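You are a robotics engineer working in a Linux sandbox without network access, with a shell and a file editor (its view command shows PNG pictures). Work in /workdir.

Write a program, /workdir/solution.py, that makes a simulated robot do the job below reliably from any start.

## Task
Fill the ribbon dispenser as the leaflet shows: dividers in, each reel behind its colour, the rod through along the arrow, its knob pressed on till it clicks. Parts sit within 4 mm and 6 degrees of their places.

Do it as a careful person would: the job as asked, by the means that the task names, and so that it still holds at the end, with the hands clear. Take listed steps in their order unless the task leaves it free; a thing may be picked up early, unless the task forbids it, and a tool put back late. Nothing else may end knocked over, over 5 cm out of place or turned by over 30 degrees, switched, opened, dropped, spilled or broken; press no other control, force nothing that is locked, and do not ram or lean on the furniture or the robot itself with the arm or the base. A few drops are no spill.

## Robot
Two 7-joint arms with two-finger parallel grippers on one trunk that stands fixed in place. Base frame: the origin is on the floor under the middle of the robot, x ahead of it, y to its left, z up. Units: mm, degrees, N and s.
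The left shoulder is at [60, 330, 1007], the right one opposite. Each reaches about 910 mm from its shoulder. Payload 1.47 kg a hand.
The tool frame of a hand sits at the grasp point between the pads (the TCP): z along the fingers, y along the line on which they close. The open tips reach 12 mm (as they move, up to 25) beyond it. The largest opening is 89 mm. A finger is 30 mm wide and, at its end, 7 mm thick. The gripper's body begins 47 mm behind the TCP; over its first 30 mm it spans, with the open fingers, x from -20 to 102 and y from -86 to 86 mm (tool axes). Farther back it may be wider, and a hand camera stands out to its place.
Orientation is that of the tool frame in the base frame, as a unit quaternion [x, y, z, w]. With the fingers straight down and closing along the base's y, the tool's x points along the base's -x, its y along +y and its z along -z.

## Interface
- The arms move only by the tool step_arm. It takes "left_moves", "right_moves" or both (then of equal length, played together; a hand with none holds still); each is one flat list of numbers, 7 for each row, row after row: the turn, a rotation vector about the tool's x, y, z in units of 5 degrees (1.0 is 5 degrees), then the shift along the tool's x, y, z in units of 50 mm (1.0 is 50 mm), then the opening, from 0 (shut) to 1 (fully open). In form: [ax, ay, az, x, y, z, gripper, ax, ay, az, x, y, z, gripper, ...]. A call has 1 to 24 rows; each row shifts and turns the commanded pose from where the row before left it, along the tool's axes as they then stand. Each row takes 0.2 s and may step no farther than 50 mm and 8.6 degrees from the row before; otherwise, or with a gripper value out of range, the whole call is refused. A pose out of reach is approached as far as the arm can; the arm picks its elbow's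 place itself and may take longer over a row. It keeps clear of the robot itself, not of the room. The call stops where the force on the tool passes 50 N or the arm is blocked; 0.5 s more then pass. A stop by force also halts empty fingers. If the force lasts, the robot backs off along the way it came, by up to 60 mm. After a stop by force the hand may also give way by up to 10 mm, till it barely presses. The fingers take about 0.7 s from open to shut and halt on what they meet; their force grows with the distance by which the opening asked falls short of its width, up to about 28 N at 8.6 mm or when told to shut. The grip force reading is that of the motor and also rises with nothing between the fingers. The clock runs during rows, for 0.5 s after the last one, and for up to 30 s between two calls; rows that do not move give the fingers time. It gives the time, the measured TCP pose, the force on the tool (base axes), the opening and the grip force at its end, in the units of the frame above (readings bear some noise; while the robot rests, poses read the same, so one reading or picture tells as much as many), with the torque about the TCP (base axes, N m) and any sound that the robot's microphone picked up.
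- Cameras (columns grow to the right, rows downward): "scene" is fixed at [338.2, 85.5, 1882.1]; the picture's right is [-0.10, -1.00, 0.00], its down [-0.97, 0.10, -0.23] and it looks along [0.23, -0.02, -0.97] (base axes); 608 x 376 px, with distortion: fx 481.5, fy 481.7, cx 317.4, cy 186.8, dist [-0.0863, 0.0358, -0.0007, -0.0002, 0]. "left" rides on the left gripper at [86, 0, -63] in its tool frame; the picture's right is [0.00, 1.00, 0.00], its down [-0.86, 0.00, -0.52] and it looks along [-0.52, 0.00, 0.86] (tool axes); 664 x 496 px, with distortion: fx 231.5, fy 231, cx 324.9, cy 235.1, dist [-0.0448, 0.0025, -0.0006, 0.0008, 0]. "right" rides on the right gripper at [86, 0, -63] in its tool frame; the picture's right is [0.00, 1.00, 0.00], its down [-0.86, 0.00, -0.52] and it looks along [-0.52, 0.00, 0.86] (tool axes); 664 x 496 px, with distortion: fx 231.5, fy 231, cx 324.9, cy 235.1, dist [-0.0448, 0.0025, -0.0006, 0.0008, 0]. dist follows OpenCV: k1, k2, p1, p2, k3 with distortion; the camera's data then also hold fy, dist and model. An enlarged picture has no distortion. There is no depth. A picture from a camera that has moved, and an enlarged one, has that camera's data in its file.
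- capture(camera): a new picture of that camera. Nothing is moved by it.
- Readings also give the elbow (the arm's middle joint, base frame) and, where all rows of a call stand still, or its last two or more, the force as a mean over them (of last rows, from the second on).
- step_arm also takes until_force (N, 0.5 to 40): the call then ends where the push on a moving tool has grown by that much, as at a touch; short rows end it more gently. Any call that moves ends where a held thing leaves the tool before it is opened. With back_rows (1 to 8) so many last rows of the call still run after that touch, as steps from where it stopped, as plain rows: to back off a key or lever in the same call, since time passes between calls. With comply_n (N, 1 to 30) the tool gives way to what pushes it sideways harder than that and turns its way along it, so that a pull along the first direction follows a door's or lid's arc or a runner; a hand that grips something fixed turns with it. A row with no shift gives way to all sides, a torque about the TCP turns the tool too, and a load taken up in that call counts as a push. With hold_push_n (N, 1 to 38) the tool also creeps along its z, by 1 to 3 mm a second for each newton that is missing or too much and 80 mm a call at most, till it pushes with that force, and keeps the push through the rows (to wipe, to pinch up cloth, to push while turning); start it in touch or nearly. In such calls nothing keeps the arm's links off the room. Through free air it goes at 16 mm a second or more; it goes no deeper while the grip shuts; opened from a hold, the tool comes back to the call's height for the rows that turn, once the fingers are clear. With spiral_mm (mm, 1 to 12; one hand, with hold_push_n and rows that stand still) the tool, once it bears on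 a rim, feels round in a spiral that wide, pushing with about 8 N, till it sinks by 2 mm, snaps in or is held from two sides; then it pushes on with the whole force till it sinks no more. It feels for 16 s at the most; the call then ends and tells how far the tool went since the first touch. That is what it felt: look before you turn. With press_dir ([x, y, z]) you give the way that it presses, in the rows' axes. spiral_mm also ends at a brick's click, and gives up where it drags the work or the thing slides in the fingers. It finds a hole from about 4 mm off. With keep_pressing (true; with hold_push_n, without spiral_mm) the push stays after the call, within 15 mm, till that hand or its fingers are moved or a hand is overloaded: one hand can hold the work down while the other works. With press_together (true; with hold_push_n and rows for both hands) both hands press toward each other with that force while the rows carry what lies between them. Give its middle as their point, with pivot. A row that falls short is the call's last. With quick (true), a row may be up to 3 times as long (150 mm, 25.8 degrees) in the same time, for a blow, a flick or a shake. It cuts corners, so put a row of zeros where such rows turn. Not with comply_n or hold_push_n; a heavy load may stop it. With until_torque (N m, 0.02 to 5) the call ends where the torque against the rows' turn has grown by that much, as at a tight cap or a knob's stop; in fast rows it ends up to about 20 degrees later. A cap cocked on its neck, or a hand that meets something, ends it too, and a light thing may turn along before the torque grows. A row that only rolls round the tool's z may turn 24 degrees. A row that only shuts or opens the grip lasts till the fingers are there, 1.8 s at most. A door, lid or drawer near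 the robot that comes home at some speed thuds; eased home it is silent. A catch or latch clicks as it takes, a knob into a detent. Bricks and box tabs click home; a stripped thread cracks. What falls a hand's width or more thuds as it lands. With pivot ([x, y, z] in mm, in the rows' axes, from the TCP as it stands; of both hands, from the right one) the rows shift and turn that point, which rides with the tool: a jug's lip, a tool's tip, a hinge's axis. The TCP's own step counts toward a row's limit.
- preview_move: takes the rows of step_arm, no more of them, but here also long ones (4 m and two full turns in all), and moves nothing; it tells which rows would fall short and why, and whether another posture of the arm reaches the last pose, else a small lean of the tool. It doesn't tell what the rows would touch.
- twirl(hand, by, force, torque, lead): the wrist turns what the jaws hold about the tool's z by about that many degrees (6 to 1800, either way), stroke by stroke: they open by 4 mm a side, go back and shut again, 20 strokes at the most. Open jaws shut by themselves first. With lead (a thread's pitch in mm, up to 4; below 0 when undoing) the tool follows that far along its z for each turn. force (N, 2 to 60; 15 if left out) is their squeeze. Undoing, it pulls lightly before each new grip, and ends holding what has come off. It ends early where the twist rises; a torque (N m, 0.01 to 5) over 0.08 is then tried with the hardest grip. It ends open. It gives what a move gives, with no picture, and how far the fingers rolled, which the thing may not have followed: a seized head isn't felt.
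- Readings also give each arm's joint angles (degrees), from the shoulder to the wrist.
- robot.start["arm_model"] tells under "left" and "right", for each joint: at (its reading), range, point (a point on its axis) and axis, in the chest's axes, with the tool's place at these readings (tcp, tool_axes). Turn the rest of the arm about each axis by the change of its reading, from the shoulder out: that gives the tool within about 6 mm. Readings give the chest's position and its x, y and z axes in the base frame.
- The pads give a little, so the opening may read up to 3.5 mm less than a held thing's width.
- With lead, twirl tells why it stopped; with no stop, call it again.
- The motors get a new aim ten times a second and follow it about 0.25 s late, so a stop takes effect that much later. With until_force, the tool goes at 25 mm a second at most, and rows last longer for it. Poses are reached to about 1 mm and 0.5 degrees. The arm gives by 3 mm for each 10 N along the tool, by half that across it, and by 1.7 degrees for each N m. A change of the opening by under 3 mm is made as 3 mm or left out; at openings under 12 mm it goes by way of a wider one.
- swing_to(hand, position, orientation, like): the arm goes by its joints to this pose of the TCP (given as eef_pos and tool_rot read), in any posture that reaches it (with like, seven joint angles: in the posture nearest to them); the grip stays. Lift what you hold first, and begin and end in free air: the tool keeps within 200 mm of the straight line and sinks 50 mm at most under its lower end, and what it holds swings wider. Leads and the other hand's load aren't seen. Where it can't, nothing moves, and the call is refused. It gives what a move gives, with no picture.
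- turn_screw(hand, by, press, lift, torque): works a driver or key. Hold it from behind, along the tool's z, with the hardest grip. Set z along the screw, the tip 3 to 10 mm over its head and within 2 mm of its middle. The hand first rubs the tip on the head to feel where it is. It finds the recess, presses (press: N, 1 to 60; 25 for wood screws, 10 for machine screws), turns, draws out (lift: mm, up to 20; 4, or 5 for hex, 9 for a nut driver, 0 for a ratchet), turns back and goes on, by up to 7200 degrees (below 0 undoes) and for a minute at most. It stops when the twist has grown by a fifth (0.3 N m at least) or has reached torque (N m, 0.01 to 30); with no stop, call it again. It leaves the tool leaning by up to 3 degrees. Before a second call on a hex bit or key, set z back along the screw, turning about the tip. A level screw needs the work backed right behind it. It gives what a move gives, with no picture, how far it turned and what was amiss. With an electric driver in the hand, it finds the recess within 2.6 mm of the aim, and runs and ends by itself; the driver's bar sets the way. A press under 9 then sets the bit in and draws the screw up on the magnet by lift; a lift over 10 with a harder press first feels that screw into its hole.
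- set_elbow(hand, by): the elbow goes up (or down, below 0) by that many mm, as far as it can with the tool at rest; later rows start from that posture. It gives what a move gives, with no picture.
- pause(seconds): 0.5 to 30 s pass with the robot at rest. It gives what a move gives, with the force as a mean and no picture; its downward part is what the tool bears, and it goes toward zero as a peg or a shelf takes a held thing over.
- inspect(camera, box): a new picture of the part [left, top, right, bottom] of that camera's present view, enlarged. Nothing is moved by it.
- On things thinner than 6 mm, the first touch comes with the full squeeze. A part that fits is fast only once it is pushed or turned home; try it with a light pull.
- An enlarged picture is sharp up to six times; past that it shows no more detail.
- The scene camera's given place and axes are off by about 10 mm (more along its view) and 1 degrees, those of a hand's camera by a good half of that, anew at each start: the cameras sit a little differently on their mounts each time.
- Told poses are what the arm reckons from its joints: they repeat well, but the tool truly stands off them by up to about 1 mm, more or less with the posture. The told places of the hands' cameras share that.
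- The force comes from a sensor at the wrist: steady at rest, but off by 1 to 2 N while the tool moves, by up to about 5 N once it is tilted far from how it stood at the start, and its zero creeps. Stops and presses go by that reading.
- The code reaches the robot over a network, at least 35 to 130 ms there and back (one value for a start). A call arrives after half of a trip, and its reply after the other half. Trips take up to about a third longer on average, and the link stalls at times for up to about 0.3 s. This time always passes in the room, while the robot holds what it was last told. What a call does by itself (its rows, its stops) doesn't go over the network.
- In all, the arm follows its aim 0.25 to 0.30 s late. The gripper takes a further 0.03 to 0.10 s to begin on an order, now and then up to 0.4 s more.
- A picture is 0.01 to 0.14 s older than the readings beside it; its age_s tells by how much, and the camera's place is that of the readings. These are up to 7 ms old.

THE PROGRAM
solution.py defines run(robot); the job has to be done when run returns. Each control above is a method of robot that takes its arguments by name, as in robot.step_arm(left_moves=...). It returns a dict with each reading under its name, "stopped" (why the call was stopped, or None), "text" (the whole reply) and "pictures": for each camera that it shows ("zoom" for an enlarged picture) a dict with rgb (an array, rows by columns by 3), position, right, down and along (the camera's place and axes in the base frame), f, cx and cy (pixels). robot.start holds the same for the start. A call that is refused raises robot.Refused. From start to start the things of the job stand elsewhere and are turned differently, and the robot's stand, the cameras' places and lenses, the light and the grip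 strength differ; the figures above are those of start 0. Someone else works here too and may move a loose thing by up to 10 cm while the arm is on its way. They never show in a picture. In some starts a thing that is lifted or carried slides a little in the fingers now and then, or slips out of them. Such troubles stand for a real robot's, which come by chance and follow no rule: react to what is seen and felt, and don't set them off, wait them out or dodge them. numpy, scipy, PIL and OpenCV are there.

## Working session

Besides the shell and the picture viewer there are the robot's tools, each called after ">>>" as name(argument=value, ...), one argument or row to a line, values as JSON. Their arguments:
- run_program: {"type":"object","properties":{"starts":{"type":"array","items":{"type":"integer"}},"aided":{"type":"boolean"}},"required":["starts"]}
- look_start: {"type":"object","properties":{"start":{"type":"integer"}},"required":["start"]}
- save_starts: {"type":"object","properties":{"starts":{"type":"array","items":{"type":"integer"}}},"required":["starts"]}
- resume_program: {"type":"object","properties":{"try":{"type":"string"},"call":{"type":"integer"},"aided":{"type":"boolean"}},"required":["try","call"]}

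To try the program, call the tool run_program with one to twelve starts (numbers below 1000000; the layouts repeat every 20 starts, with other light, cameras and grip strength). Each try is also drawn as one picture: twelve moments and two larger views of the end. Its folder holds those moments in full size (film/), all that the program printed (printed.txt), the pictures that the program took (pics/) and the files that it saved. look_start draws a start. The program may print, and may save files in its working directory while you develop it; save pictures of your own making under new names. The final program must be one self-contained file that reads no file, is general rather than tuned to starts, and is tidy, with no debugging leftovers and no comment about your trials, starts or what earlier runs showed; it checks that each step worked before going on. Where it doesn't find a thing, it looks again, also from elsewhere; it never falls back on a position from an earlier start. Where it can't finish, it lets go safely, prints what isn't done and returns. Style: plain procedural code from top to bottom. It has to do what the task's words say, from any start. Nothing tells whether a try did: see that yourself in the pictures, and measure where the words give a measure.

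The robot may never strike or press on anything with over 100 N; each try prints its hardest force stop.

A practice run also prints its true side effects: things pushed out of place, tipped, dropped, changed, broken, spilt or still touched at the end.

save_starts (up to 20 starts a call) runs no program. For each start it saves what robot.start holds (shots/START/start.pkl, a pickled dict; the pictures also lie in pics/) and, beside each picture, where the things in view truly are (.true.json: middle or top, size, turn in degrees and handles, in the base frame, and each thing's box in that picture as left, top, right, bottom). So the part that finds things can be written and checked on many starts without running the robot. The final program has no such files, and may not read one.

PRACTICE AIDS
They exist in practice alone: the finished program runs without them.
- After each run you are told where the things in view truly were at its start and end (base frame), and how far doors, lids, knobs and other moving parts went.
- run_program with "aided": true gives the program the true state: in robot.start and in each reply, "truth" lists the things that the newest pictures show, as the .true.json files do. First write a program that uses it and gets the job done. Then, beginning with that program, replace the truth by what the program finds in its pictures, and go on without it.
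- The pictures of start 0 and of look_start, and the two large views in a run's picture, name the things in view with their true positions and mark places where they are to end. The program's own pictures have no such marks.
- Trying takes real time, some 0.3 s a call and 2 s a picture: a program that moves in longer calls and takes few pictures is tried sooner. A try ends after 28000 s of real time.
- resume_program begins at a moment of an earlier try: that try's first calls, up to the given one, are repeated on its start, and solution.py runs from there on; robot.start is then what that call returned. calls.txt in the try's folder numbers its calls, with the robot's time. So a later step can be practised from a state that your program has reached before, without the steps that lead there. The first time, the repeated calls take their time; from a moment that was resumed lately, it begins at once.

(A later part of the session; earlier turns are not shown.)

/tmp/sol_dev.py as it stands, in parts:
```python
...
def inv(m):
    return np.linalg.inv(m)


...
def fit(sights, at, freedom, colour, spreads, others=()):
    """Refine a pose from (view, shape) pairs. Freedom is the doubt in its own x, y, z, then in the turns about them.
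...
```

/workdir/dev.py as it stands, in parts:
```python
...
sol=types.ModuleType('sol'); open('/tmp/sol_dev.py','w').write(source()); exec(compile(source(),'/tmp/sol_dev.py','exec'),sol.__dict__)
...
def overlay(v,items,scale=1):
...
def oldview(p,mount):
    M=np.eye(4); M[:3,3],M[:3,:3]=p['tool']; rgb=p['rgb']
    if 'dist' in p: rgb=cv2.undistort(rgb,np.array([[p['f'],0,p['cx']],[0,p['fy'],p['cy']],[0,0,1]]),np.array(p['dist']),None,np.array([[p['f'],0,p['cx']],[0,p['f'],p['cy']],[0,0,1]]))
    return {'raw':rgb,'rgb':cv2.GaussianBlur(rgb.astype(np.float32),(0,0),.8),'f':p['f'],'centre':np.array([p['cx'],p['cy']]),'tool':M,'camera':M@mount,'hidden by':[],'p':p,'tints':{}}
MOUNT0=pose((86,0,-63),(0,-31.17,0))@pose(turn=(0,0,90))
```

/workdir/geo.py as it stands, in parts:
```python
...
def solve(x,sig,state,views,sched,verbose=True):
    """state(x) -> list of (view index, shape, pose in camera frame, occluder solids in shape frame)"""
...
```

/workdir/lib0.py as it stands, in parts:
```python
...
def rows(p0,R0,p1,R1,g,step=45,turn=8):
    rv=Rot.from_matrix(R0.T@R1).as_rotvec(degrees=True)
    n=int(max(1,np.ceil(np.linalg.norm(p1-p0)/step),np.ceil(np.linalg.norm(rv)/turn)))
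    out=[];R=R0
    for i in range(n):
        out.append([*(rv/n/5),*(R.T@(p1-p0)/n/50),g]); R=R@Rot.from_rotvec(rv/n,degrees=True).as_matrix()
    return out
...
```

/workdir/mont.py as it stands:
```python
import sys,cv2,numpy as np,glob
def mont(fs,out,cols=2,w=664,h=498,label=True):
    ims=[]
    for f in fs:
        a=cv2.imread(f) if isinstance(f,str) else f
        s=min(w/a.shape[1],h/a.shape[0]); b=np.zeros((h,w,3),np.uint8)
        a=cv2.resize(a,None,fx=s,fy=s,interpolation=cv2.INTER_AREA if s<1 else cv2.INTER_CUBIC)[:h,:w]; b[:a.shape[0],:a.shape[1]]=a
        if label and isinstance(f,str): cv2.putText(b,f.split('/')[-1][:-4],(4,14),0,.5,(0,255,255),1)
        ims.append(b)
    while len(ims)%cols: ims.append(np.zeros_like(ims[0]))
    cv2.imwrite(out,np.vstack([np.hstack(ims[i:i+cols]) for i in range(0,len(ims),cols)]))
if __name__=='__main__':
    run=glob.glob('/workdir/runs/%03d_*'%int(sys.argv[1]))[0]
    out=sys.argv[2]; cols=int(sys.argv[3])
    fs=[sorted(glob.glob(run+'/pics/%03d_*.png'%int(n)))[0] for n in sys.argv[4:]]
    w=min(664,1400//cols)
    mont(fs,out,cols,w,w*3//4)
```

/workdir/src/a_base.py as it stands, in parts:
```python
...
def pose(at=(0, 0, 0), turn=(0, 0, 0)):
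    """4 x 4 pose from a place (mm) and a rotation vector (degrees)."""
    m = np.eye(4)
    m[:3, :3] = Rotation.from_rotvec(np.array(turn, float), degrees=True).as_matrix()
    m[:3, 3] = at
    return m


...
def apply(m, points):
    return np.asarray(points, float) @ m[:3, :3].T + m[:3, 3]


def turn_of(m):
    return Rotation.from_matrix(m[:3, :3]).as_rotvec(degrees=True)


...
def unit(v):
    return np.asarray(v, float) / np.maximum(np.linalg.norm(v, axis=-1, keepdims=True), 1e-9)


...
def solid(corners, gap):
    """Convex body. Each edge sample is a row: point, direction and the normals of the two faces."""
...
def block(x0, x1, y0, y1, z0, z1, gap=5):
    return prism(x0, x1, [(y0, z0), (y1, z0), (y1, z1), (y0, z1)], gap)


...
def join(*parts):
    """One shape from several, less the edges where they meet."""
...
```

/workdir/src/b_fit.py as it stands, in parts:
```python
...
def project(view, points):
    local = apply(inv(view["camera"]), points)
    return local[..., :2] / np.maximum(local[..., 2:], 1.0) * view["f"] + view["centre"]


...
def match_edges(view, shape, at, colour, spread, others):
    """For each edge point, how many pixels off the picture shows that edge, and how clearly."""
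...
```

View /workdir/my/a.png

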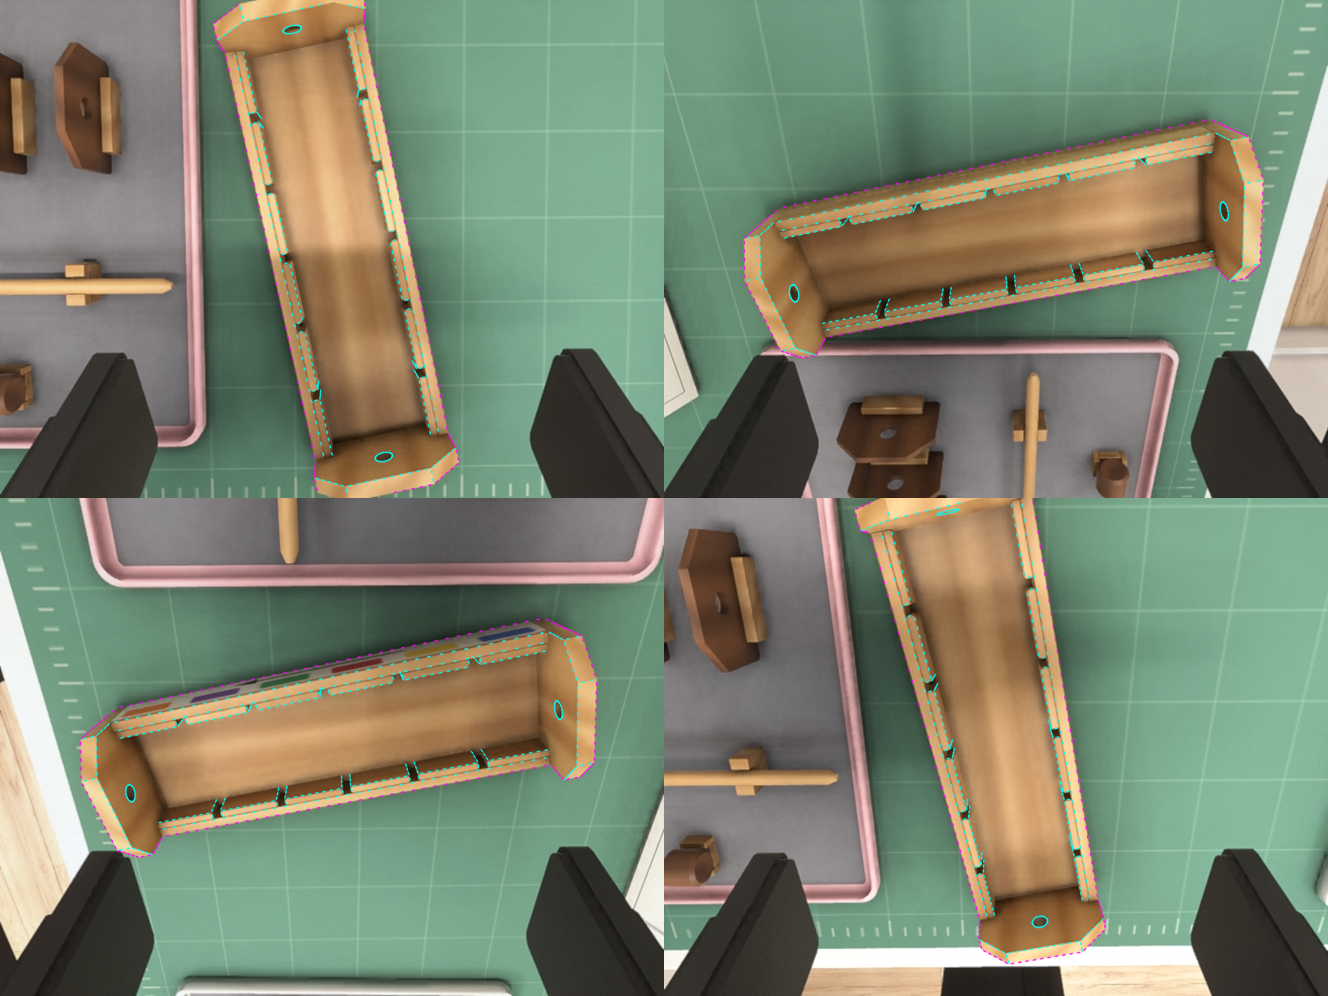

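```bash
cd /workdir && cat > t6.py <<'E'
from dev import *
from scipy.optimize import least_squares
D=pickle.load(open('cal_frames.pkl','rb')); out={}
PTS=np.array([[x,y,25] for x in(-100,100) for y in(-35,35)])
for (s,h),(F0,res) in D.items():
    if len(res)<4: continue
    def r(x):
        X=MOUNT0@pose(x[:3],x[3:6]); F=F0@pose(x[6:9],(0,0,x[9]))
        return np.concatenate([((apply(T@X@C,PTS)-apply(F,PTS))/.3).ravel() for T,C,q in res]+[x[6:9]/[1,1,.7]])
    o=least_squares(r,np.zeros(10)); sd=np.sqrt(np.diag(np.linalg.inv(o.jac.T@o.jac)))
    print(s,h[0],o.x,'rms %.2f'%(np.sqrt(np.mean(o.fun[:-3]**2))*.3)); out[s,h]=MOUNT0@pose(o.x[:3],o.x[3:6])
print(sd)
pickle.dump(out,open('cal_mounts.pkl','wb'))
E
python3 t6.py
```

```text
0 l [ 1.72 -1.06 -3.85 -0.3  -0.14 -0.06  0.27  0.31  0.12  0.13] rms 0.20
0 r [ 4.73 -7.33  4.02  0.02 -0.08  0.31  1.1  -1.38  0.1   0.58] rms 0.28
1 l [-1.32  0.2   1.63 -0.09  0.34  0.54  0.25  0.65  0.28 -0.55] rms 0.19
1 r [-3.15  6.38 -1.57  0.69  0.39 -0.41 -0.98 -0.09 -0.3  -0.48] rms 0.17
2 l [-0.61  1.87 -0.55 -0.44  0.81 -0.3  -0.6  -0.37  0.29  0.04] rms 0.18
2 r [-2.03  2.89 -9.37  0.21  0.3  -0.25 -0.25  0.26 -0.18  0.36] rms 0.14
3 l [-7.94 -3.65 -7.37 -0.51  0.15 -0.61  0.37  0.39  0.84  0.14] rms 0.19
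3 r [-0.52  1.05 12.02  0.17 -0.25 -0.86  0.02  1.77 -0.19  0.19] rms 0.17
4 l [-1.51  4.12 -3.65 -1.02  0.08  0.3  -0.12  0.17  0.05  0.18] rms 0.16
4 r [ 0.92  1.65  0.64 -0.11 -0.56  0.45 -0.7   0.66 -0.26 -0.  ] rms 0.21
5 l [-3.37  2.77 -4.   -0.01  0.48 -0.24  0.58  0.04  0.59 -0.51] rms 0.18
5 r [ 4.01 -1.81 -2.54 -0.23  0.15 -0.4  -0.28 -0.81  0.41 -0.06] rms 0.17
6 l [-1.18  4.3  11.66 -0.67  0.05 -0.1   0.82 -0.08  0.14  0.24] rms 0.24
6 r [-2.51 -4.96 -1.81  0.11 -0.05  0.06  0.07 -0.18  0.36  0.23] rms 0.26
7 r [ 7.27  0.07  2.31  0.08 -0.25  0.83 -0.2  -0.48  0.65 -0.13] rms 0.21
8 l [  4.42  -6.97 -10.13   0.54  -0.55   0.93   1.94  -0.45  -3.56  -0.31] rms 1.81
8 r [-0.07 -1.86  4.66 -0.3   0.29 -0.06  0.61 -0.46 -0.33  0.46] rms 0.17
9 l [-1.17  1.97 -1.21 -0.35 -0.11  0.46  0.35  0.18 -0.03  0.03] rms 0.16
9 r [ 3.01  0.64 -1.96  0.18 -0.09  0.28  0.33 -0.7   0.41 -0.22] rms 0.17
10 l [ 1.17  0.7  -4.53 -0.49 -0.45  0.19 -0.82 -1.23  0.53 -0.38] rms 0.15
10 r [ 3.72 -1.69 -6.32 -0.45  0.13  0.23 -0.07  0.05  0.39 -0.35] rms 0.13
11 l [ 1.56  1.   -8.6   0.36  0.31 -0.16 -0.16  0.33 -0.14  0.53] rms 0.17
11 r [ 4.41 -6.07 -2.25  0.37 -0.31  0.77  0.08 -0.18 -0.78  0.09] rms 0.19
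[0.64 0.34 0.38 0.07 0.14 0.38 0.09 0.09 0.41 0.4 ]
```

```bash
cd /workdir && cat > gfit.py <<'E'
"""offline: joint fit of shape sizes and poses"""
from dev import *
from scipy.spatial import cKDTree
def gfit(G,gsig,items,groups,spreads,quiet=False):
    """G dict of sizes; items: (view, builder(G)->shape, colour, place(G,X)->pose, group keys[, others]); groups: key->(x0,sig)"""
    keys=[k for k in G if gsig.get(k,1)>0]; G=dict(G); G0=dict(G)
    X={k:np.zeros(len(s)) for k,s in groups.items()}; idx={}; n=len(keys)
    for k,s in groups.items(): idx[k]=n; n+=len(s)
    sig=np.maximum(np.r_[[gsig.get(k,1) for k in keys],np.concatenate(list(groups.values()))],1e-4)
    for sp in spreads:
        cache={}; rows=[]
        def build(b,k=None):
            if (b,k) not in cache:
                s=b(G if k is None else {**G,k:G[k]+.003}); cache[b,k]=(s,cKDTree(s['edges'][:,:3]))
            return cache[b,k]
        for v,b,col,place,gs,*o in items:
            s,_=build(b); M=place(G,X); m=sol.match_edges(v,s,M,col,sp,list(o[0](G,X)) if o else [])
            if not m: continue
            J=np.zeros((len(m['points']),n)); f=lambda M,P:((project(v,apply(M,P))-m['pixels'])*m['normals']).sum(1)
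            for i,k in enumerate(keys):
                s2,t=build(b,k); d,j=t.query(m['points']); J[:,i]=f(place({**G,k:G[k]+.003},X),np.where(d[:,None]<.02,s2['edges'][j,:3],m['points']))/.003
            for g in gs:
                for i in range(len(X[g])): J[:,idx[g]+i]=f(place(G,{**X,g:X[g]+np.eye(len(X[g]))[i]*.01}),m['points'])/.01
            m['J']=J; rows.append(m)
        m={k:np.concatenate([r[k] for r in rows]) for k in rows[0]}
        x=np.r_[[G[k]-G0[k] for k in keys],np.concatenate(list(X.values()))]; st=np.zeros(n)
        for cut in(2.5,1.5,1,.8,.8,.8):
            miss=m['offset']-m['J']@st; w=m['clear']**2/(1+(miss/(cut*m['width']))**2)**2/m['width']**2
            H=m['J'].T@(m['J']*w[:,None])+np.diag(sig**-2); st=np.linalg.solve(H,m['J'].T@(w*m['offset'])-x/sig**2)
        for i,k in enumerate(keys): G[k]+=st[i]
        for k in X: X[k]=X[k]+st[idx[k]:idx[k]+len(X[k])]
        if not quiet: print(sp,len(miss),'med %.3f'%np.median(abs(miss/m['zoom'])[m['clear']>.2]))
    sd=np.sqrt(np.diag(np.linalg.inv(H)))
    print({k:'%.2f(%.2f)'%(G[k],sd[i]) for i,k in enumerate(keys)})
    return G,X
E
cat > g_fing.py <<'E'
from gfit import *
import t5
MT=pickle.load(open('cal_mounts.pkl','rb')); MT.pop((8,'left'))
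G=dict(px=15,pz=0,pl=52,py=0,pt=2,bx=15,bz=0,bl=52,bt=7,rx=8,rz=20,rt=11,ch=1.5,L=55,c=9,z0=25,k=1.)
def finger(G,sg):
    c=G['ch']; a=G['px']; z1=-G['pz']; z0=-G['pl']
    pad=solid([(x,sg*y,z) for y in(G['py'],G['pt']) for s in(-1,1) for x,z in((s*a,z1-c),(s*(a-c),z1),(s*a,z0+c),(s*(a-c),z0))],2)
    return join(pad,block(-G['bx'],G['bx'],sg*G['pt'],sg*G['bt'],-G['bl'],-G['bz'],2),block(-G['rx'],G['rx'],sg*G['bt'],sg*G['rt'],-G['bl'],-G['rz'],2))
B={-1:lambda G:finger(G,-1),1:lambda G:finger(G,1)}
def fpos(G,w,sg): return pose((0,sg*G['k']*w/2,G['z0']-G['L']+np.sqrt(G['L']**2-(w/2-G['c'])**2)))
items=[];VS={}
for (s,h),X in MT.items():
    L=pickle.load(open('runs/007_start%d/log.pkl'%s,'rb'))
    for p in L:
        if p['hand']==h and (p['tag']=='fingerz' or p['tag']=='finger' and p['w']>80):
            v=oldview(p,X); VS.setdefault((s,h),[]).append(v); v['p']={'w':p['w']}
            for sg in(-1,1): items.append((v,B[sg],'black',lambda G,X,v=v,sg=sg,k=(s,h):v['tool']@pose(X[k][:3],X[k][3:])@fpos(G,v['p']['w'],sg),[(s,h)]))
if __name__=='__main__':
    gs=dict(bz=0,k=.01,L=3,c=2,pl=5,bl=5,rz=4,rx=3,rt=2,z0=2)
    G,X=gfit(G,gs,items,{k:[.4,.5,.4,.2,.1,.3] for k in MT},[2,1.5,1.2,1.2,.7,.5,.3,.3,.2])
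    print(np.array(list(X.values())).std(0),np.array(list(X.values())).mean(0))
    pickle.dump((G,X),open('g_fing.pkl','wb'))
    k=(1,'left'); mont([overlay(v,[(B[sg](G),v['tool']@pose(X[k][:3],X[k][3:])@fpos(G,v['p']['w'],sg)) for sg in(-1,1)]) for v in VS[k]],'my/a.png',2,664,498)
E
python3 g_fing.py
```

```text
2 11462 med 0.162
1.5 11351 med 0.119
1.2 11711 med 0.090
1.2 11621 med 0.080
0.7 23333 med 0.104
0.5 23081 med 0.091
0.3 22891 med 0.078
0.3 22760 med 0.077
0.2 22631 med 0.075
{'px': '14.64(0.03)', 'pz': '-1.04(0.06)', 'pl': '51.99(0.07)', 'py': '0.04(0.01)', 'pt': '1.58(0.02)', 'bx': '15.83(0.04)', 'bl': '49.28(0.08)', 'bt': '7.06(0.02)', 'rx': '7.87(0.05)', 'rz': '16.56(0.85)', 'rt': '14.03(0.02)', 'ch': '1.71(0.05)', 'L': '54.65(0.43)', 'c': '9.20(0.17)', 'z0': '23.18(0.13)', 'k': '1.00(0.00)'}
[0.21 0.2  0.4  0.07 0.01 0.24] [-0.01  0.08 -0.    0.02 -0.02  0.04]
```

View /workdir/my/a.png

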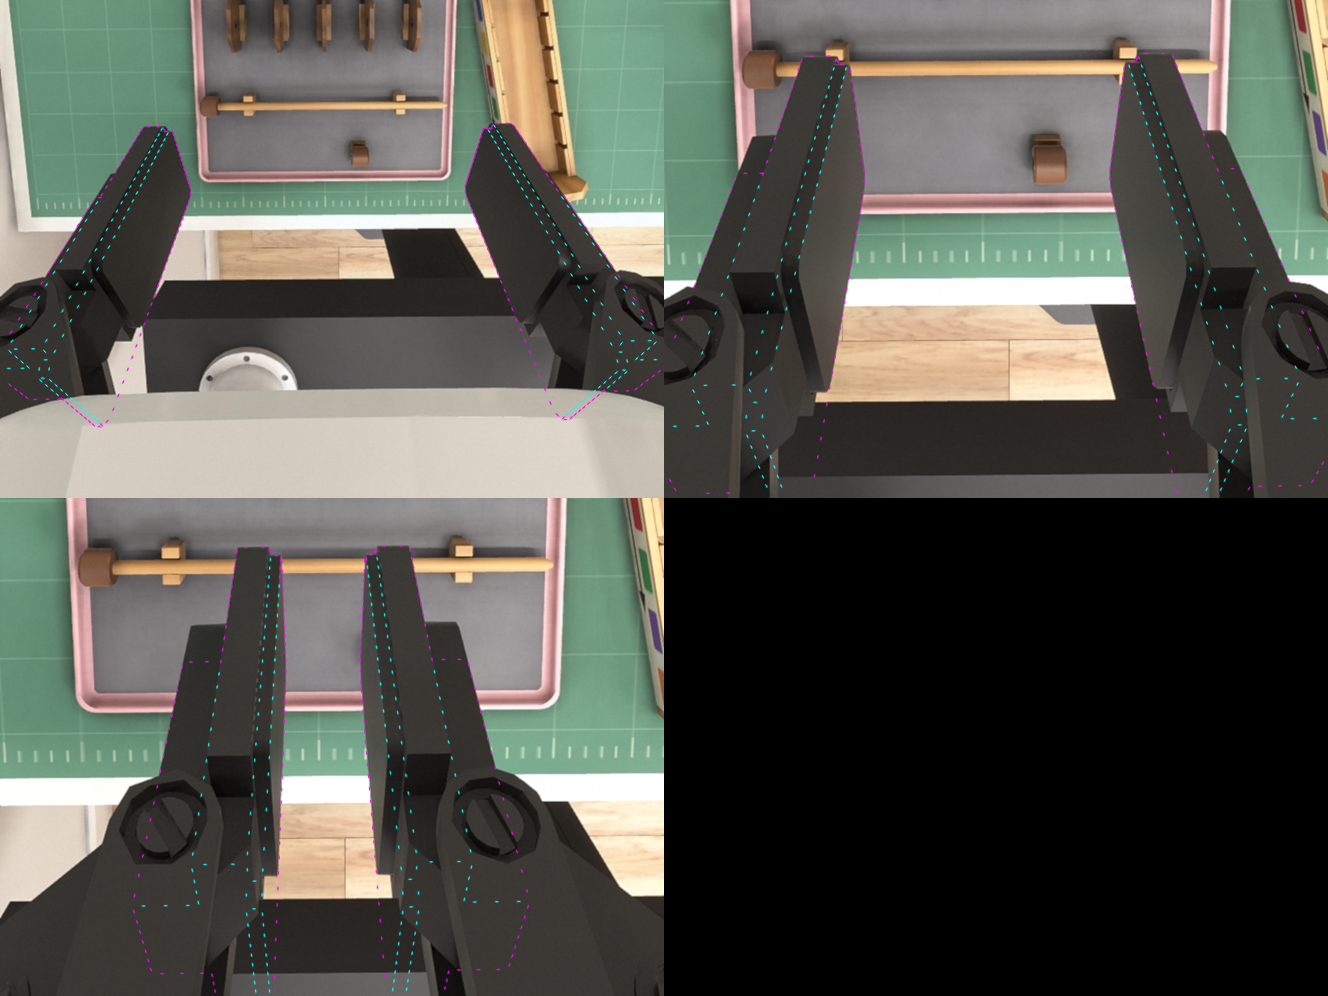

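```bash
cd /workdir && sed -i 's/^G=dict(px=.*/G=dict(px=15,pz=0.5,pl=37.5,py=0,pt=1.8,bx=16,bz=0,bl=38,bt=7,rx=8,rz=10,rt=14,ch=1.5,L=55,c=9,z0=24,k=1.)/' g_fing.py && sed -i "s/-G\['bl'\],-G\['rz'\],2/-32,-G['rz'],2/" g_fing.py && python3 g_fing.py
```

```text
2 11204 med 0.097
1.5 10857 med 0.084
1.2 10873 med 0.073
1.2 10863 med 0.072
0.7 21138 med 0.072
0.5 21124 med 0.062
0.3 21126 med 0.057
0.3 20860 med 0.056
0.2 20857 med 0.055
{'px': '14.67(0.03)', 'pz': '-1.33(0.04)', 'pl': '36.09(0.05)', 'py': '0.03(0.01)', 'pt': '1.99(0.01)', 'bx': '15.98(0.03)', 'bl': '37.42(0.05)', 'bt': '6.99(0.01)', 'rx': '7.77(0.04)', 'rz': '8.83(0.06)', 'rt': '14.04(0.02)', 'ch': '1.85(0.04)', 'L': '55.21(0.27)', 'c': '8.86(0.10)', 'z0': '23.03(0.12)', 'k': '1.00(0.00)'}
[0.21 0.2  0.42 0.06 0.02 0.25] [ 0.01  0.08 -0.    0.01 -0.03  0.05]
```

View /workdir/my/a.png

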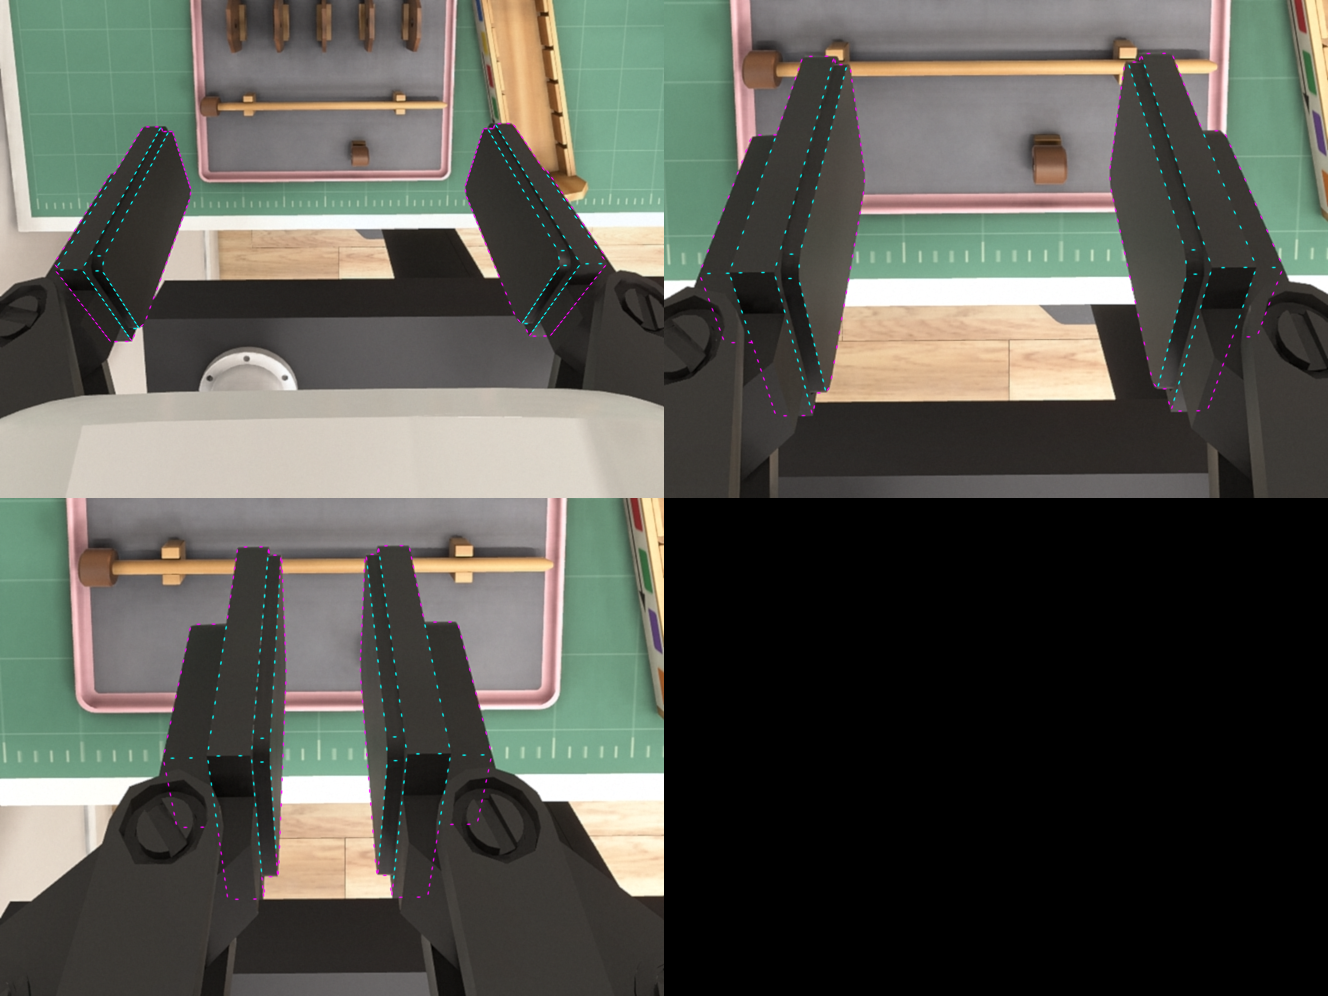

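```bash
cd /workdir && cat > t7.py <<'E'
from dev import *
import t5
MT=pickle.load(open('cal_mounts.pkl','rb')); MT.pop((8,'left'))
def tip_reach(w): return np.sqrt(55**2-(w/2-9)**2)-30.65
def fingers(w):
    z=tip_reach(w); parts=[]
    for k in(-1,1):
        y=k*w/2
        parts+=[solid([(s*x,y+k*t,z-d) for t in(0,2) for s in(-1,1) for x,d in((14.7,1.85),(12.85,0),(14.7,35.6),(12.85,37.4))],1.5),
          block(-16,16,y+k*2,y+k*7,z-38.75,z-1.33,1.5),block(-7.8,7.8,y+k*7,y+k*14,z-30,z-10.15,1.5)]
    return join(*parts)
out=[];MF={}
for s in range(12):
  L=pickle.load(open('runs/007_start%d/log.pkl'%s,'rb'))
  for h in('left','right'):
    V=[oldview(p,MOUNT0) for p in L if p['hand']==h and (p['tag']=='fingerz' or p['tag']=='finger' and p['w']>80)]
    for v in V: v['camera']=MOUNT0
    S=[(v,fingers(v['p']['w'])) for v in V]
    M,q=fit(S[:1],np.eye(4),[6,6,6,.01,.01,.01],'black',[8,6,4,3,2])
    M,q=fit(S,M,[4,4,4,.7,.7,.7],'black',[3,2,1.2,1.2,.6,.4,.3,.2,.2])
    X=inv(M)@MOUNT0; MF[s,h]=X
    if (s,h) in MT:
        E=pose((0,0,-50))@X@inv(MT[s,h])@pose((0,0,50)); out.append(np.r_[E[:3,3],turn_of(E)]); print(s,h[0],'%.2f'%q,out[-1])
print(np.std(out,0),np.mean(out,0)); pickle.dump(MF,open('cal_fing.pkl','wb'))
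E
python3 t7.py
```

```text
0 l 0.63 [-0.3  -0.06  0.28 -0.14  0.15 -0.15]
0 r 0.56 [-0.32 -0.09 -0.18 -0.03  0.07  0.39]
1 l 0.66 [-0.3  -0.17  0.35  0.06  0.35 -0.09]
1 r 0.71 [ 0.3  -0.07 -0.5  -0.02  0.3   0.03]
2 l 0.68 [ 0.18 -0.14  1.06 -0.01  0.35  0.07]
2 r 0.68 [ 0.16  0.01  0.11 -0.13  0.38  0.39]
3 l 0.58 [-0.1   0.23  0.95  0.02  0.28  0.34]
3 r 0.62 [-0.09  0.38 -0.23 -0.06  0.22  0.24]
4 l 0.66 [ 0.56 -0.38  0.39 -0.1   0.58 -0.02]
4 r 0.63 [ 0.22 -0.06  0.44  0.05  0.29 -0.22]
5 l 0.70 [-0.03 -0.05  1.03 -0.09  0.3  -0.16]
5 r 0.67 [-0.24  0.03  0.38 -0.06  0.19  0.31]
6 l 0.60 [ 0.06  0.25  0.84  0.1   0.22 -0.18]
6 r 0.58 [-0.32 -0.06  0.15  0.15  0.27 -0.07]
7 r 0.64 [ 0.5  -0.61  0.32  0.07  0.35 -0.58]
8 r 0.56 [ 0.21 -0.01  0.14 -0.06  0.17 -0.03]
9 l 0.69 [-0.09  0.07  0.19  0.03  0.4   0.01]
9 r 0.70 [-0.22 -0.21  0.73  0.07  0.35 -0.29]
10 l 0.67 [-0.07 -0.22  0.33  0.01  0.39 -0.45]
10 r 0.61 [-0.04 -0.13  0.64 -0.04  0.37 -0.4 ]
11 l 0.62 [ 0.1  -0.07 -0.14 -0.11  0.39  0.14]
11 r 0.56 [-0.33 -0.27 -0.36  0.04  0.25 -0.23]
[0.26 0.2  0.43 0.08 0.11 0.26] [-0.01 -0.07  0.32 -0.01  0.3  -0.04]
```

```bash
cd /workdir && python3 - <<'E'
s=open('g_fing.py').read()
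s=s.replace("    return join(pad,block(-G['bx'],G['bx'],sg*G['pt'],sg*G['bt'],-G['bl'],-G['bz'],2),block(-G['rx'],G['rx'],sg*G['bt'],sg*G['rt'],-32,-G['rz'],2))",
"""    back=join(block(-G['bx'],G['bx'],sg*G['pt'],sg*G['bt'],-38,-G['bz'],1.5),block(-G['rx'],G['rx'],sg*G['bt'],sg*G['rt'],-38,-G['rz'],1.5))
    back['edges']=back['edges'][back['edges'][:,2]>-26]
    return join(pad,back)""")
s=s.replace("G=dict(px=15,pz=0.5,pl=37.5,py=0,pt=1.8,bx=16,bz=0,bl=38,bt=7,rx=8,rz=10,rt=14,ch=1.5,L=55,c=9,z0=24,k=1.)","G=dict(px=14.7,pz=-1.3,pl=36.1,py=0,pt=2,bx=16,bz=0,bt=7,rx=7.8,rz=8.8,rt=14,ch=1.85,L=55,c=9,z0=23,k=1.)")
s=s.replace("gs=dict(bz=0,k=.01,L=3,c=2,pl=5,bl=5,rz=4,rx=3,rt=2,z0=2)","gs=dict(bz=0,k=0,L=0,c=0,pl=5,rz=4,rx=3,rt=2,z0=2)")
s=s.replace("[.4,.5,.4,.2,.1,.3] for k in MT},[2,1.5,1.2,1.2,.7,.5,.3,.3,.2])","[.3,.5,.4,.2,.07,.3] for k in MT},[1.2,.5,.3,.3,.2,.2,.2,.2,.2,.2],True)")
open('g_fing.py','w').write(s)
E
python3 g_fing.py
cat > t7.py <<'E'
from g_fing import *
G,_=pickle.load(open('g_fing.pkl','rb'))
def moved(s,M):
    e=s['edges'].copy(); e[:,:3]=apply(M,e[:,:3]); return dict(corners=[apply(M,c) for c in s['corners']],planes=[p@inv(M) for p in s['planes']],edges=e)
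def fingers(w): return join(*[moved(finger(G,k),fpos(G,w,k)) for k in(-1,1)])
out=[];MF={}
for s in range(12):
  L=pickle.load(open('runs/007_start%d/log.pkl'%s,'rb'))
  for h in('left','right'):
    V=[oldview(p,MOUNT0) for p in L if p['hand']==h and (p['tag']=='fingerz' or p['tag']=='finger' and p['w']>80)]
    for v in V: v['camera']=MOUNT0
    S=[(v,fingers(v['p']['w'])) for v in V]
    M,q=fit(S[:1],np.eye(4),[6,6,6,.01,.01,.01],'black',[8,6,4,3,2])
    M,q=fit(S,M,[4,4,4,.7,.7,.7],'black',[3,2,1.2,1.2,.6,.4,.3,.2,.2,.2,.2])
    X=inv(M)@MOUNT0; MF[s,h]=X
    if (s,h) in MT:
        E=pose((0,0,-50))@X@inv(MT[s,h])@pose((0,0,50)); out.append(np.r_[E[:3,3],turn_of(E),q])
print(np.std(out,0),np.mean(out,0)); print(np.array(out)[:,[4,6]].T); pickle.dump(MF,open('cal_fing.pkl','wb'))
E
python3 t7.py
```

```text
{'px': '14.59(0.02)', 'pz': '-1.20(0.05)', 'pl': '36.08(0.05)', 'py': '0.06(0.01)', 'pt': '1.33(0.02)', 'bx': '15.86(0.04)', 'bt': '7.02(0.01)', 'rx': '7.84(0.05)', 'rz': '8.99(0.06)', 'rt': '13.97(0.02)', 'ch': '1.78(0.04)', 'z0': '22.84(0.09)'}
[0.21 0.2  0.41 0.06 0.01 0.24] [ 0.26  0.08 -0.    0.01 -0.01  0.04]
[0.3  0.2  0.42 0.07 0.16 0.26 0.05] [-0.1  -0.07 -0.01 -0.02  0.2  -0.05  0.88]
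[[-0.03 -0.06  0.18  0.09  0.3   0.19  0.51  0.03  0.66  0.16  0.2   0.07  0.18  0.08  0.27  0.25  0.25  0.18  0.28  0.2   0.26  0.11]
 [ 0.86  0.77  0.92  0.94  0.94  0.92  0.8   0.87  0.89  0.86  0.94  0.9   0.86  0.83  0.86  0.8   0.95  0.95  0.91  0.83  0.85  0.82]]
```

```bash
cd /workdir && cat > t8.py <<'E'
from dev import *
MT=pickle.load(open('cal_mounts.pkl','rb')); MT.pop((8,'left'))
G,X=pickle.load(open('g_fing.pkl','rb'))
# triangulate body outline: rays at given tool y in each hand
A=[];ims=[]
for (s,h),M in MT.items():
    L=pickle.load(open('runs/007_start%d/log.pkl'%s,'rb'))
    p=[p for p in L if p['hand']==h and p['tag']=='finger'][2]; v=oldview(p,M); C=inv(pose(X[s,h][:3],X[s,h][3:]))@M; v['camera']=C
    if len(ims)<4: ims.append(p['rgb'][...,::-1].copy())
    row=[]
    for y in(-14,14):
        u=project(v,[[38,y,-47]])[0]; col=v['rgb'][:,int(u[0])-2:int(u[0])+3].mean((1,2)); d=np.gradient(col); k=250+d[250:].argmax(); k=k+.5*(d[k-1]-d[k+1])/(d[k-1]-2*d[k]+d[k+1])
        r=C[:3,:3]@np.r_[(np.array([int(u[0]),k])-v['centre'])/v['f'],1]; n=unit([r[2],-r[0]]); A.append([*n,n@C[[0,2],3]])
A=np.array(A); x=np.linalg.lstsq(A[:,:2],A[:,2],rcond=None)[0]; print(x,(A[:,:2]@x-A[:,2]).reshape(-1,2).T)
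mont(ims,'my/a.png',2,500,375)
E
python3 t8.py
```

```text
[ 24.48 -46.52] [[ 0.03  0.03 -0.03  0.   -0.03 -0.05  0.14 -0.02  0.12  0.04  0.07  0.01 -0.04 -0.1   0.14  0.05 -0.13 -0.06 -0.12 -0.09 -0.03 -0.04]
 [ 0.05 -0.03  0.01  0.03  0.01 -0.08  0.2  -0.03  0.17  0.01  0.08 -0.02  0.02 -0.11  0.12  0.06 -0.08 -0.07 -0.09 -0.1  -0.   -0.04]]
```

View /workdir/my/a.png

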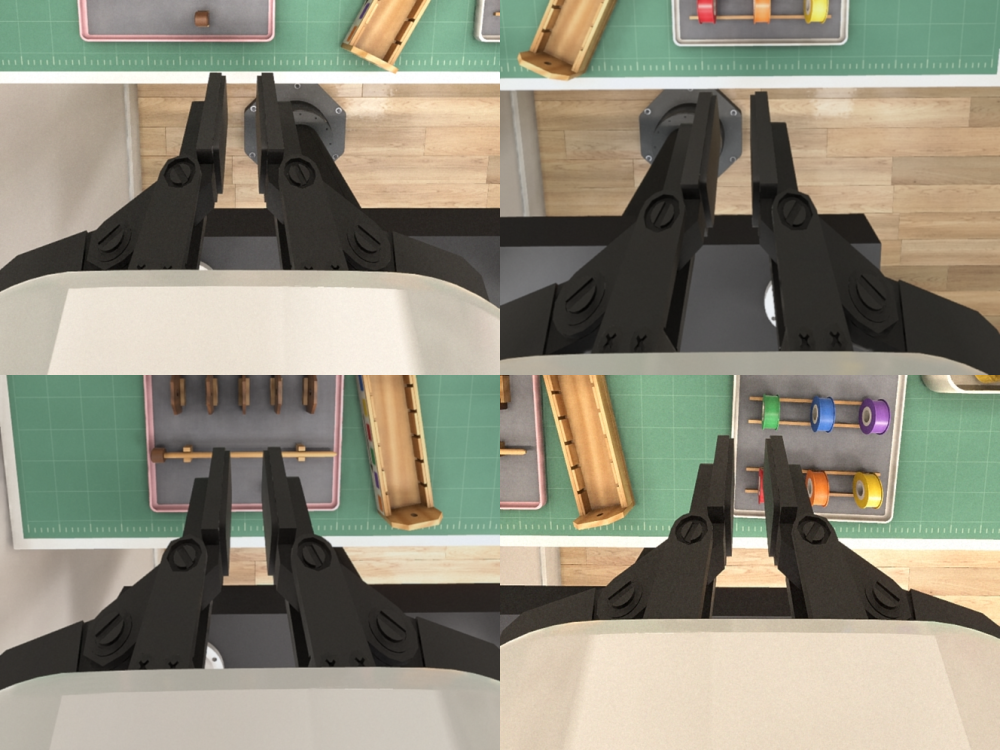

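```bash
cd /workdir && python3 - <<'E'
s=open('g_fing.py').read()
s=s.replace("if p['hand']==h and (p['tag']=='fingerz' or p['tag']=='finger' and p['w']>80):","if p['hand']==h and p['tag'] in('fingerz','finger'):")
s=s.replace("items=[];VS={}","body=lambda G:dict(corners=[],planes=[],edges=np.array([[G['ex'],y,G['ez'],0,1,0,0,0,-1,-1,0,0] for y in np.arange(-22,23,2.)]))\nitems=[];VS={}")
s=s.replace("if __name__","            items.append((v,body,'black',lambda G,X,v=v,k=(s,h):v['tool']@pose(X[k][:3],X[k][3:]),[(s,h)]))\nif __name__")
s=s.replace("z0=23,","z0=23,ex=24.48,ez=-46.52,").replace("gs=dict(","gs=dict(pt=0,")
open('g_fing.py','w').write(s)
s=open('t7.py').read()
s=s.replace("for k in(-1,1)])","for k in(-1,1)],body(G))").replace("(p['tag']=='fingerz' or p['tag']=='finger' and p['w']>80)","p['tag'] in sys.argv[1:]")
s=s.replace("[3,2,1.2,1.2,","[3,2,1.2,1.2,")
open('t7.py','w').write(s)
E
python3 g_fing.py; python3 t7.py finger; python3 t7.py finger fingerz
```

```text
{'px': '14.59(0.02)', 'pz': '-1.37(0.04)', 'pl': '35.91(0.03)', 'py': '0.06(0.01)', 'bx': '15.98(0.03)', 'bt': '6.96(0.01)', 'rx': '7.84(0.04)', 'rz': '8.85(0.05)', 'rt': '13.96(0.02)', 'ch': '1.82(0.03)', 'z0': '22.68(0.09)', 'ex': '24.43(0.17)', 'ez': '-46.50(0.10)'}
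[0.22 0.21 0.42 0.07 0.04 0.25] [ 0.28  0.07 -0.    0.01 -0.01  0.03]
[0.24 0.2  0.45 0.07 0.13 0.26 0.05] [-0.25 -0.05  0.02  0.01  0.06  0.01  0.87]
[[-0.07 -0.07  0.05  0.47  0.14  0.11 -0.11  0.03  0.04  0.04 -0.07 -0.03  0.05  0.14 -0.11 -0.05  0.16  0.13  0.18  0.2   0.04  0.09]
 [ 0.86  0.79  0.92  0.89  0.9   0.94  0.82  0.85  0.9   0.84  0.94  0.9   0.85  0.82  0.84  0.8   0.93  0.93  0.9   0.84  0.87  0.81]]
[0.19 0.2  0.43 0.07 0.1  0.26 0.05] [-0.26 -0.06  0.01 -0.01  0.03 -0.03  0.86]
[[-0.01 -0.02  0.05 -0.02  0.06  0.1  -0.17  0.07 -0.11  0.01 -0.03  0.03  0.08  0.15 -0.19 -0.13  0.18  0.14  0.19  0.17  0.03  0.04]
 [ 0.85  0.76  0.92  0.91  0.91  0.93  0.79  0.84  0.89  0.83  0.94  0.9   0.83  0.82  0.84  0.79  0.93  0.94  0.89  0.84  0.87  0.8 ]]
```

```bash
cd /workdir && cat > t9.py <<'E'
from dev import *
L=pickle.load(open('runs/004_start0/log.pkl','rb'))
print([(i,v['tag']) for i,v in enumerate(L)])
ims=[]
for i,v in enumerate(L):
    a=v['rgb'][...,::-1].copy(); cv2.putText(a,str(i),(10,50),0,1.8,(0,255,255),4); ims.append(a)
mont(ims,'my/a.png',6,230,172)
E
python3 t9.py
```

```text
[(0, 'l0_0'), (1, 'D0_0'), (2, 'K0_0'), (3, 'T0_0'), (4, 'H0_0'), (5, 'l0_25'), (6, 'D0_25'), (7, 'K0_25'), (8, 'T0_25'), (9, 'H0_25'), (10, 'l45_0'), (11, 'D45_0'), (12, 'K45_0'), (13, 'T45_0'), (14, 'H45_0'), (15, 'l90_0'), (16, 'D90_0'), (17, 'K90_0'), (18, 'T90_0'), (19, 'H90_0'), (20, 'l90_-20'), (21, 'D90_-20'), (22, 'K90_-20'), (23, 'T90_-20'), (24, 'H90_-20'), (25, 'l180_0'), (26, 'D180_0'), (27, 'K180_0'), (28, 'T180_0'), (29, 'H180_0'), (30, 'l270_0'), (31, 'D270_0'), (32, 'K270_0'), (33, 'T270_0'), (34, 'H270_0'), (35, 'l270_-20'), (36, 'D270_-20'), (37, 'K270_-20'), (38, 'T270_-20'), (39, 'H270_-20'), (40, 'r0_0'), (41, 'Q0_0'), (42, 'r0_25'), (43, 'Q0_25'),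 (44, 'r-90_0'), (45, 'Q-90_0'), (46, 'r-90_-20'), (47, 'Q-90_-20'), (48, 'r-180_0'), (49, 'Q-180_0'), (50, 'r-270_-20'), (51, 'Q-270_-20')]
```

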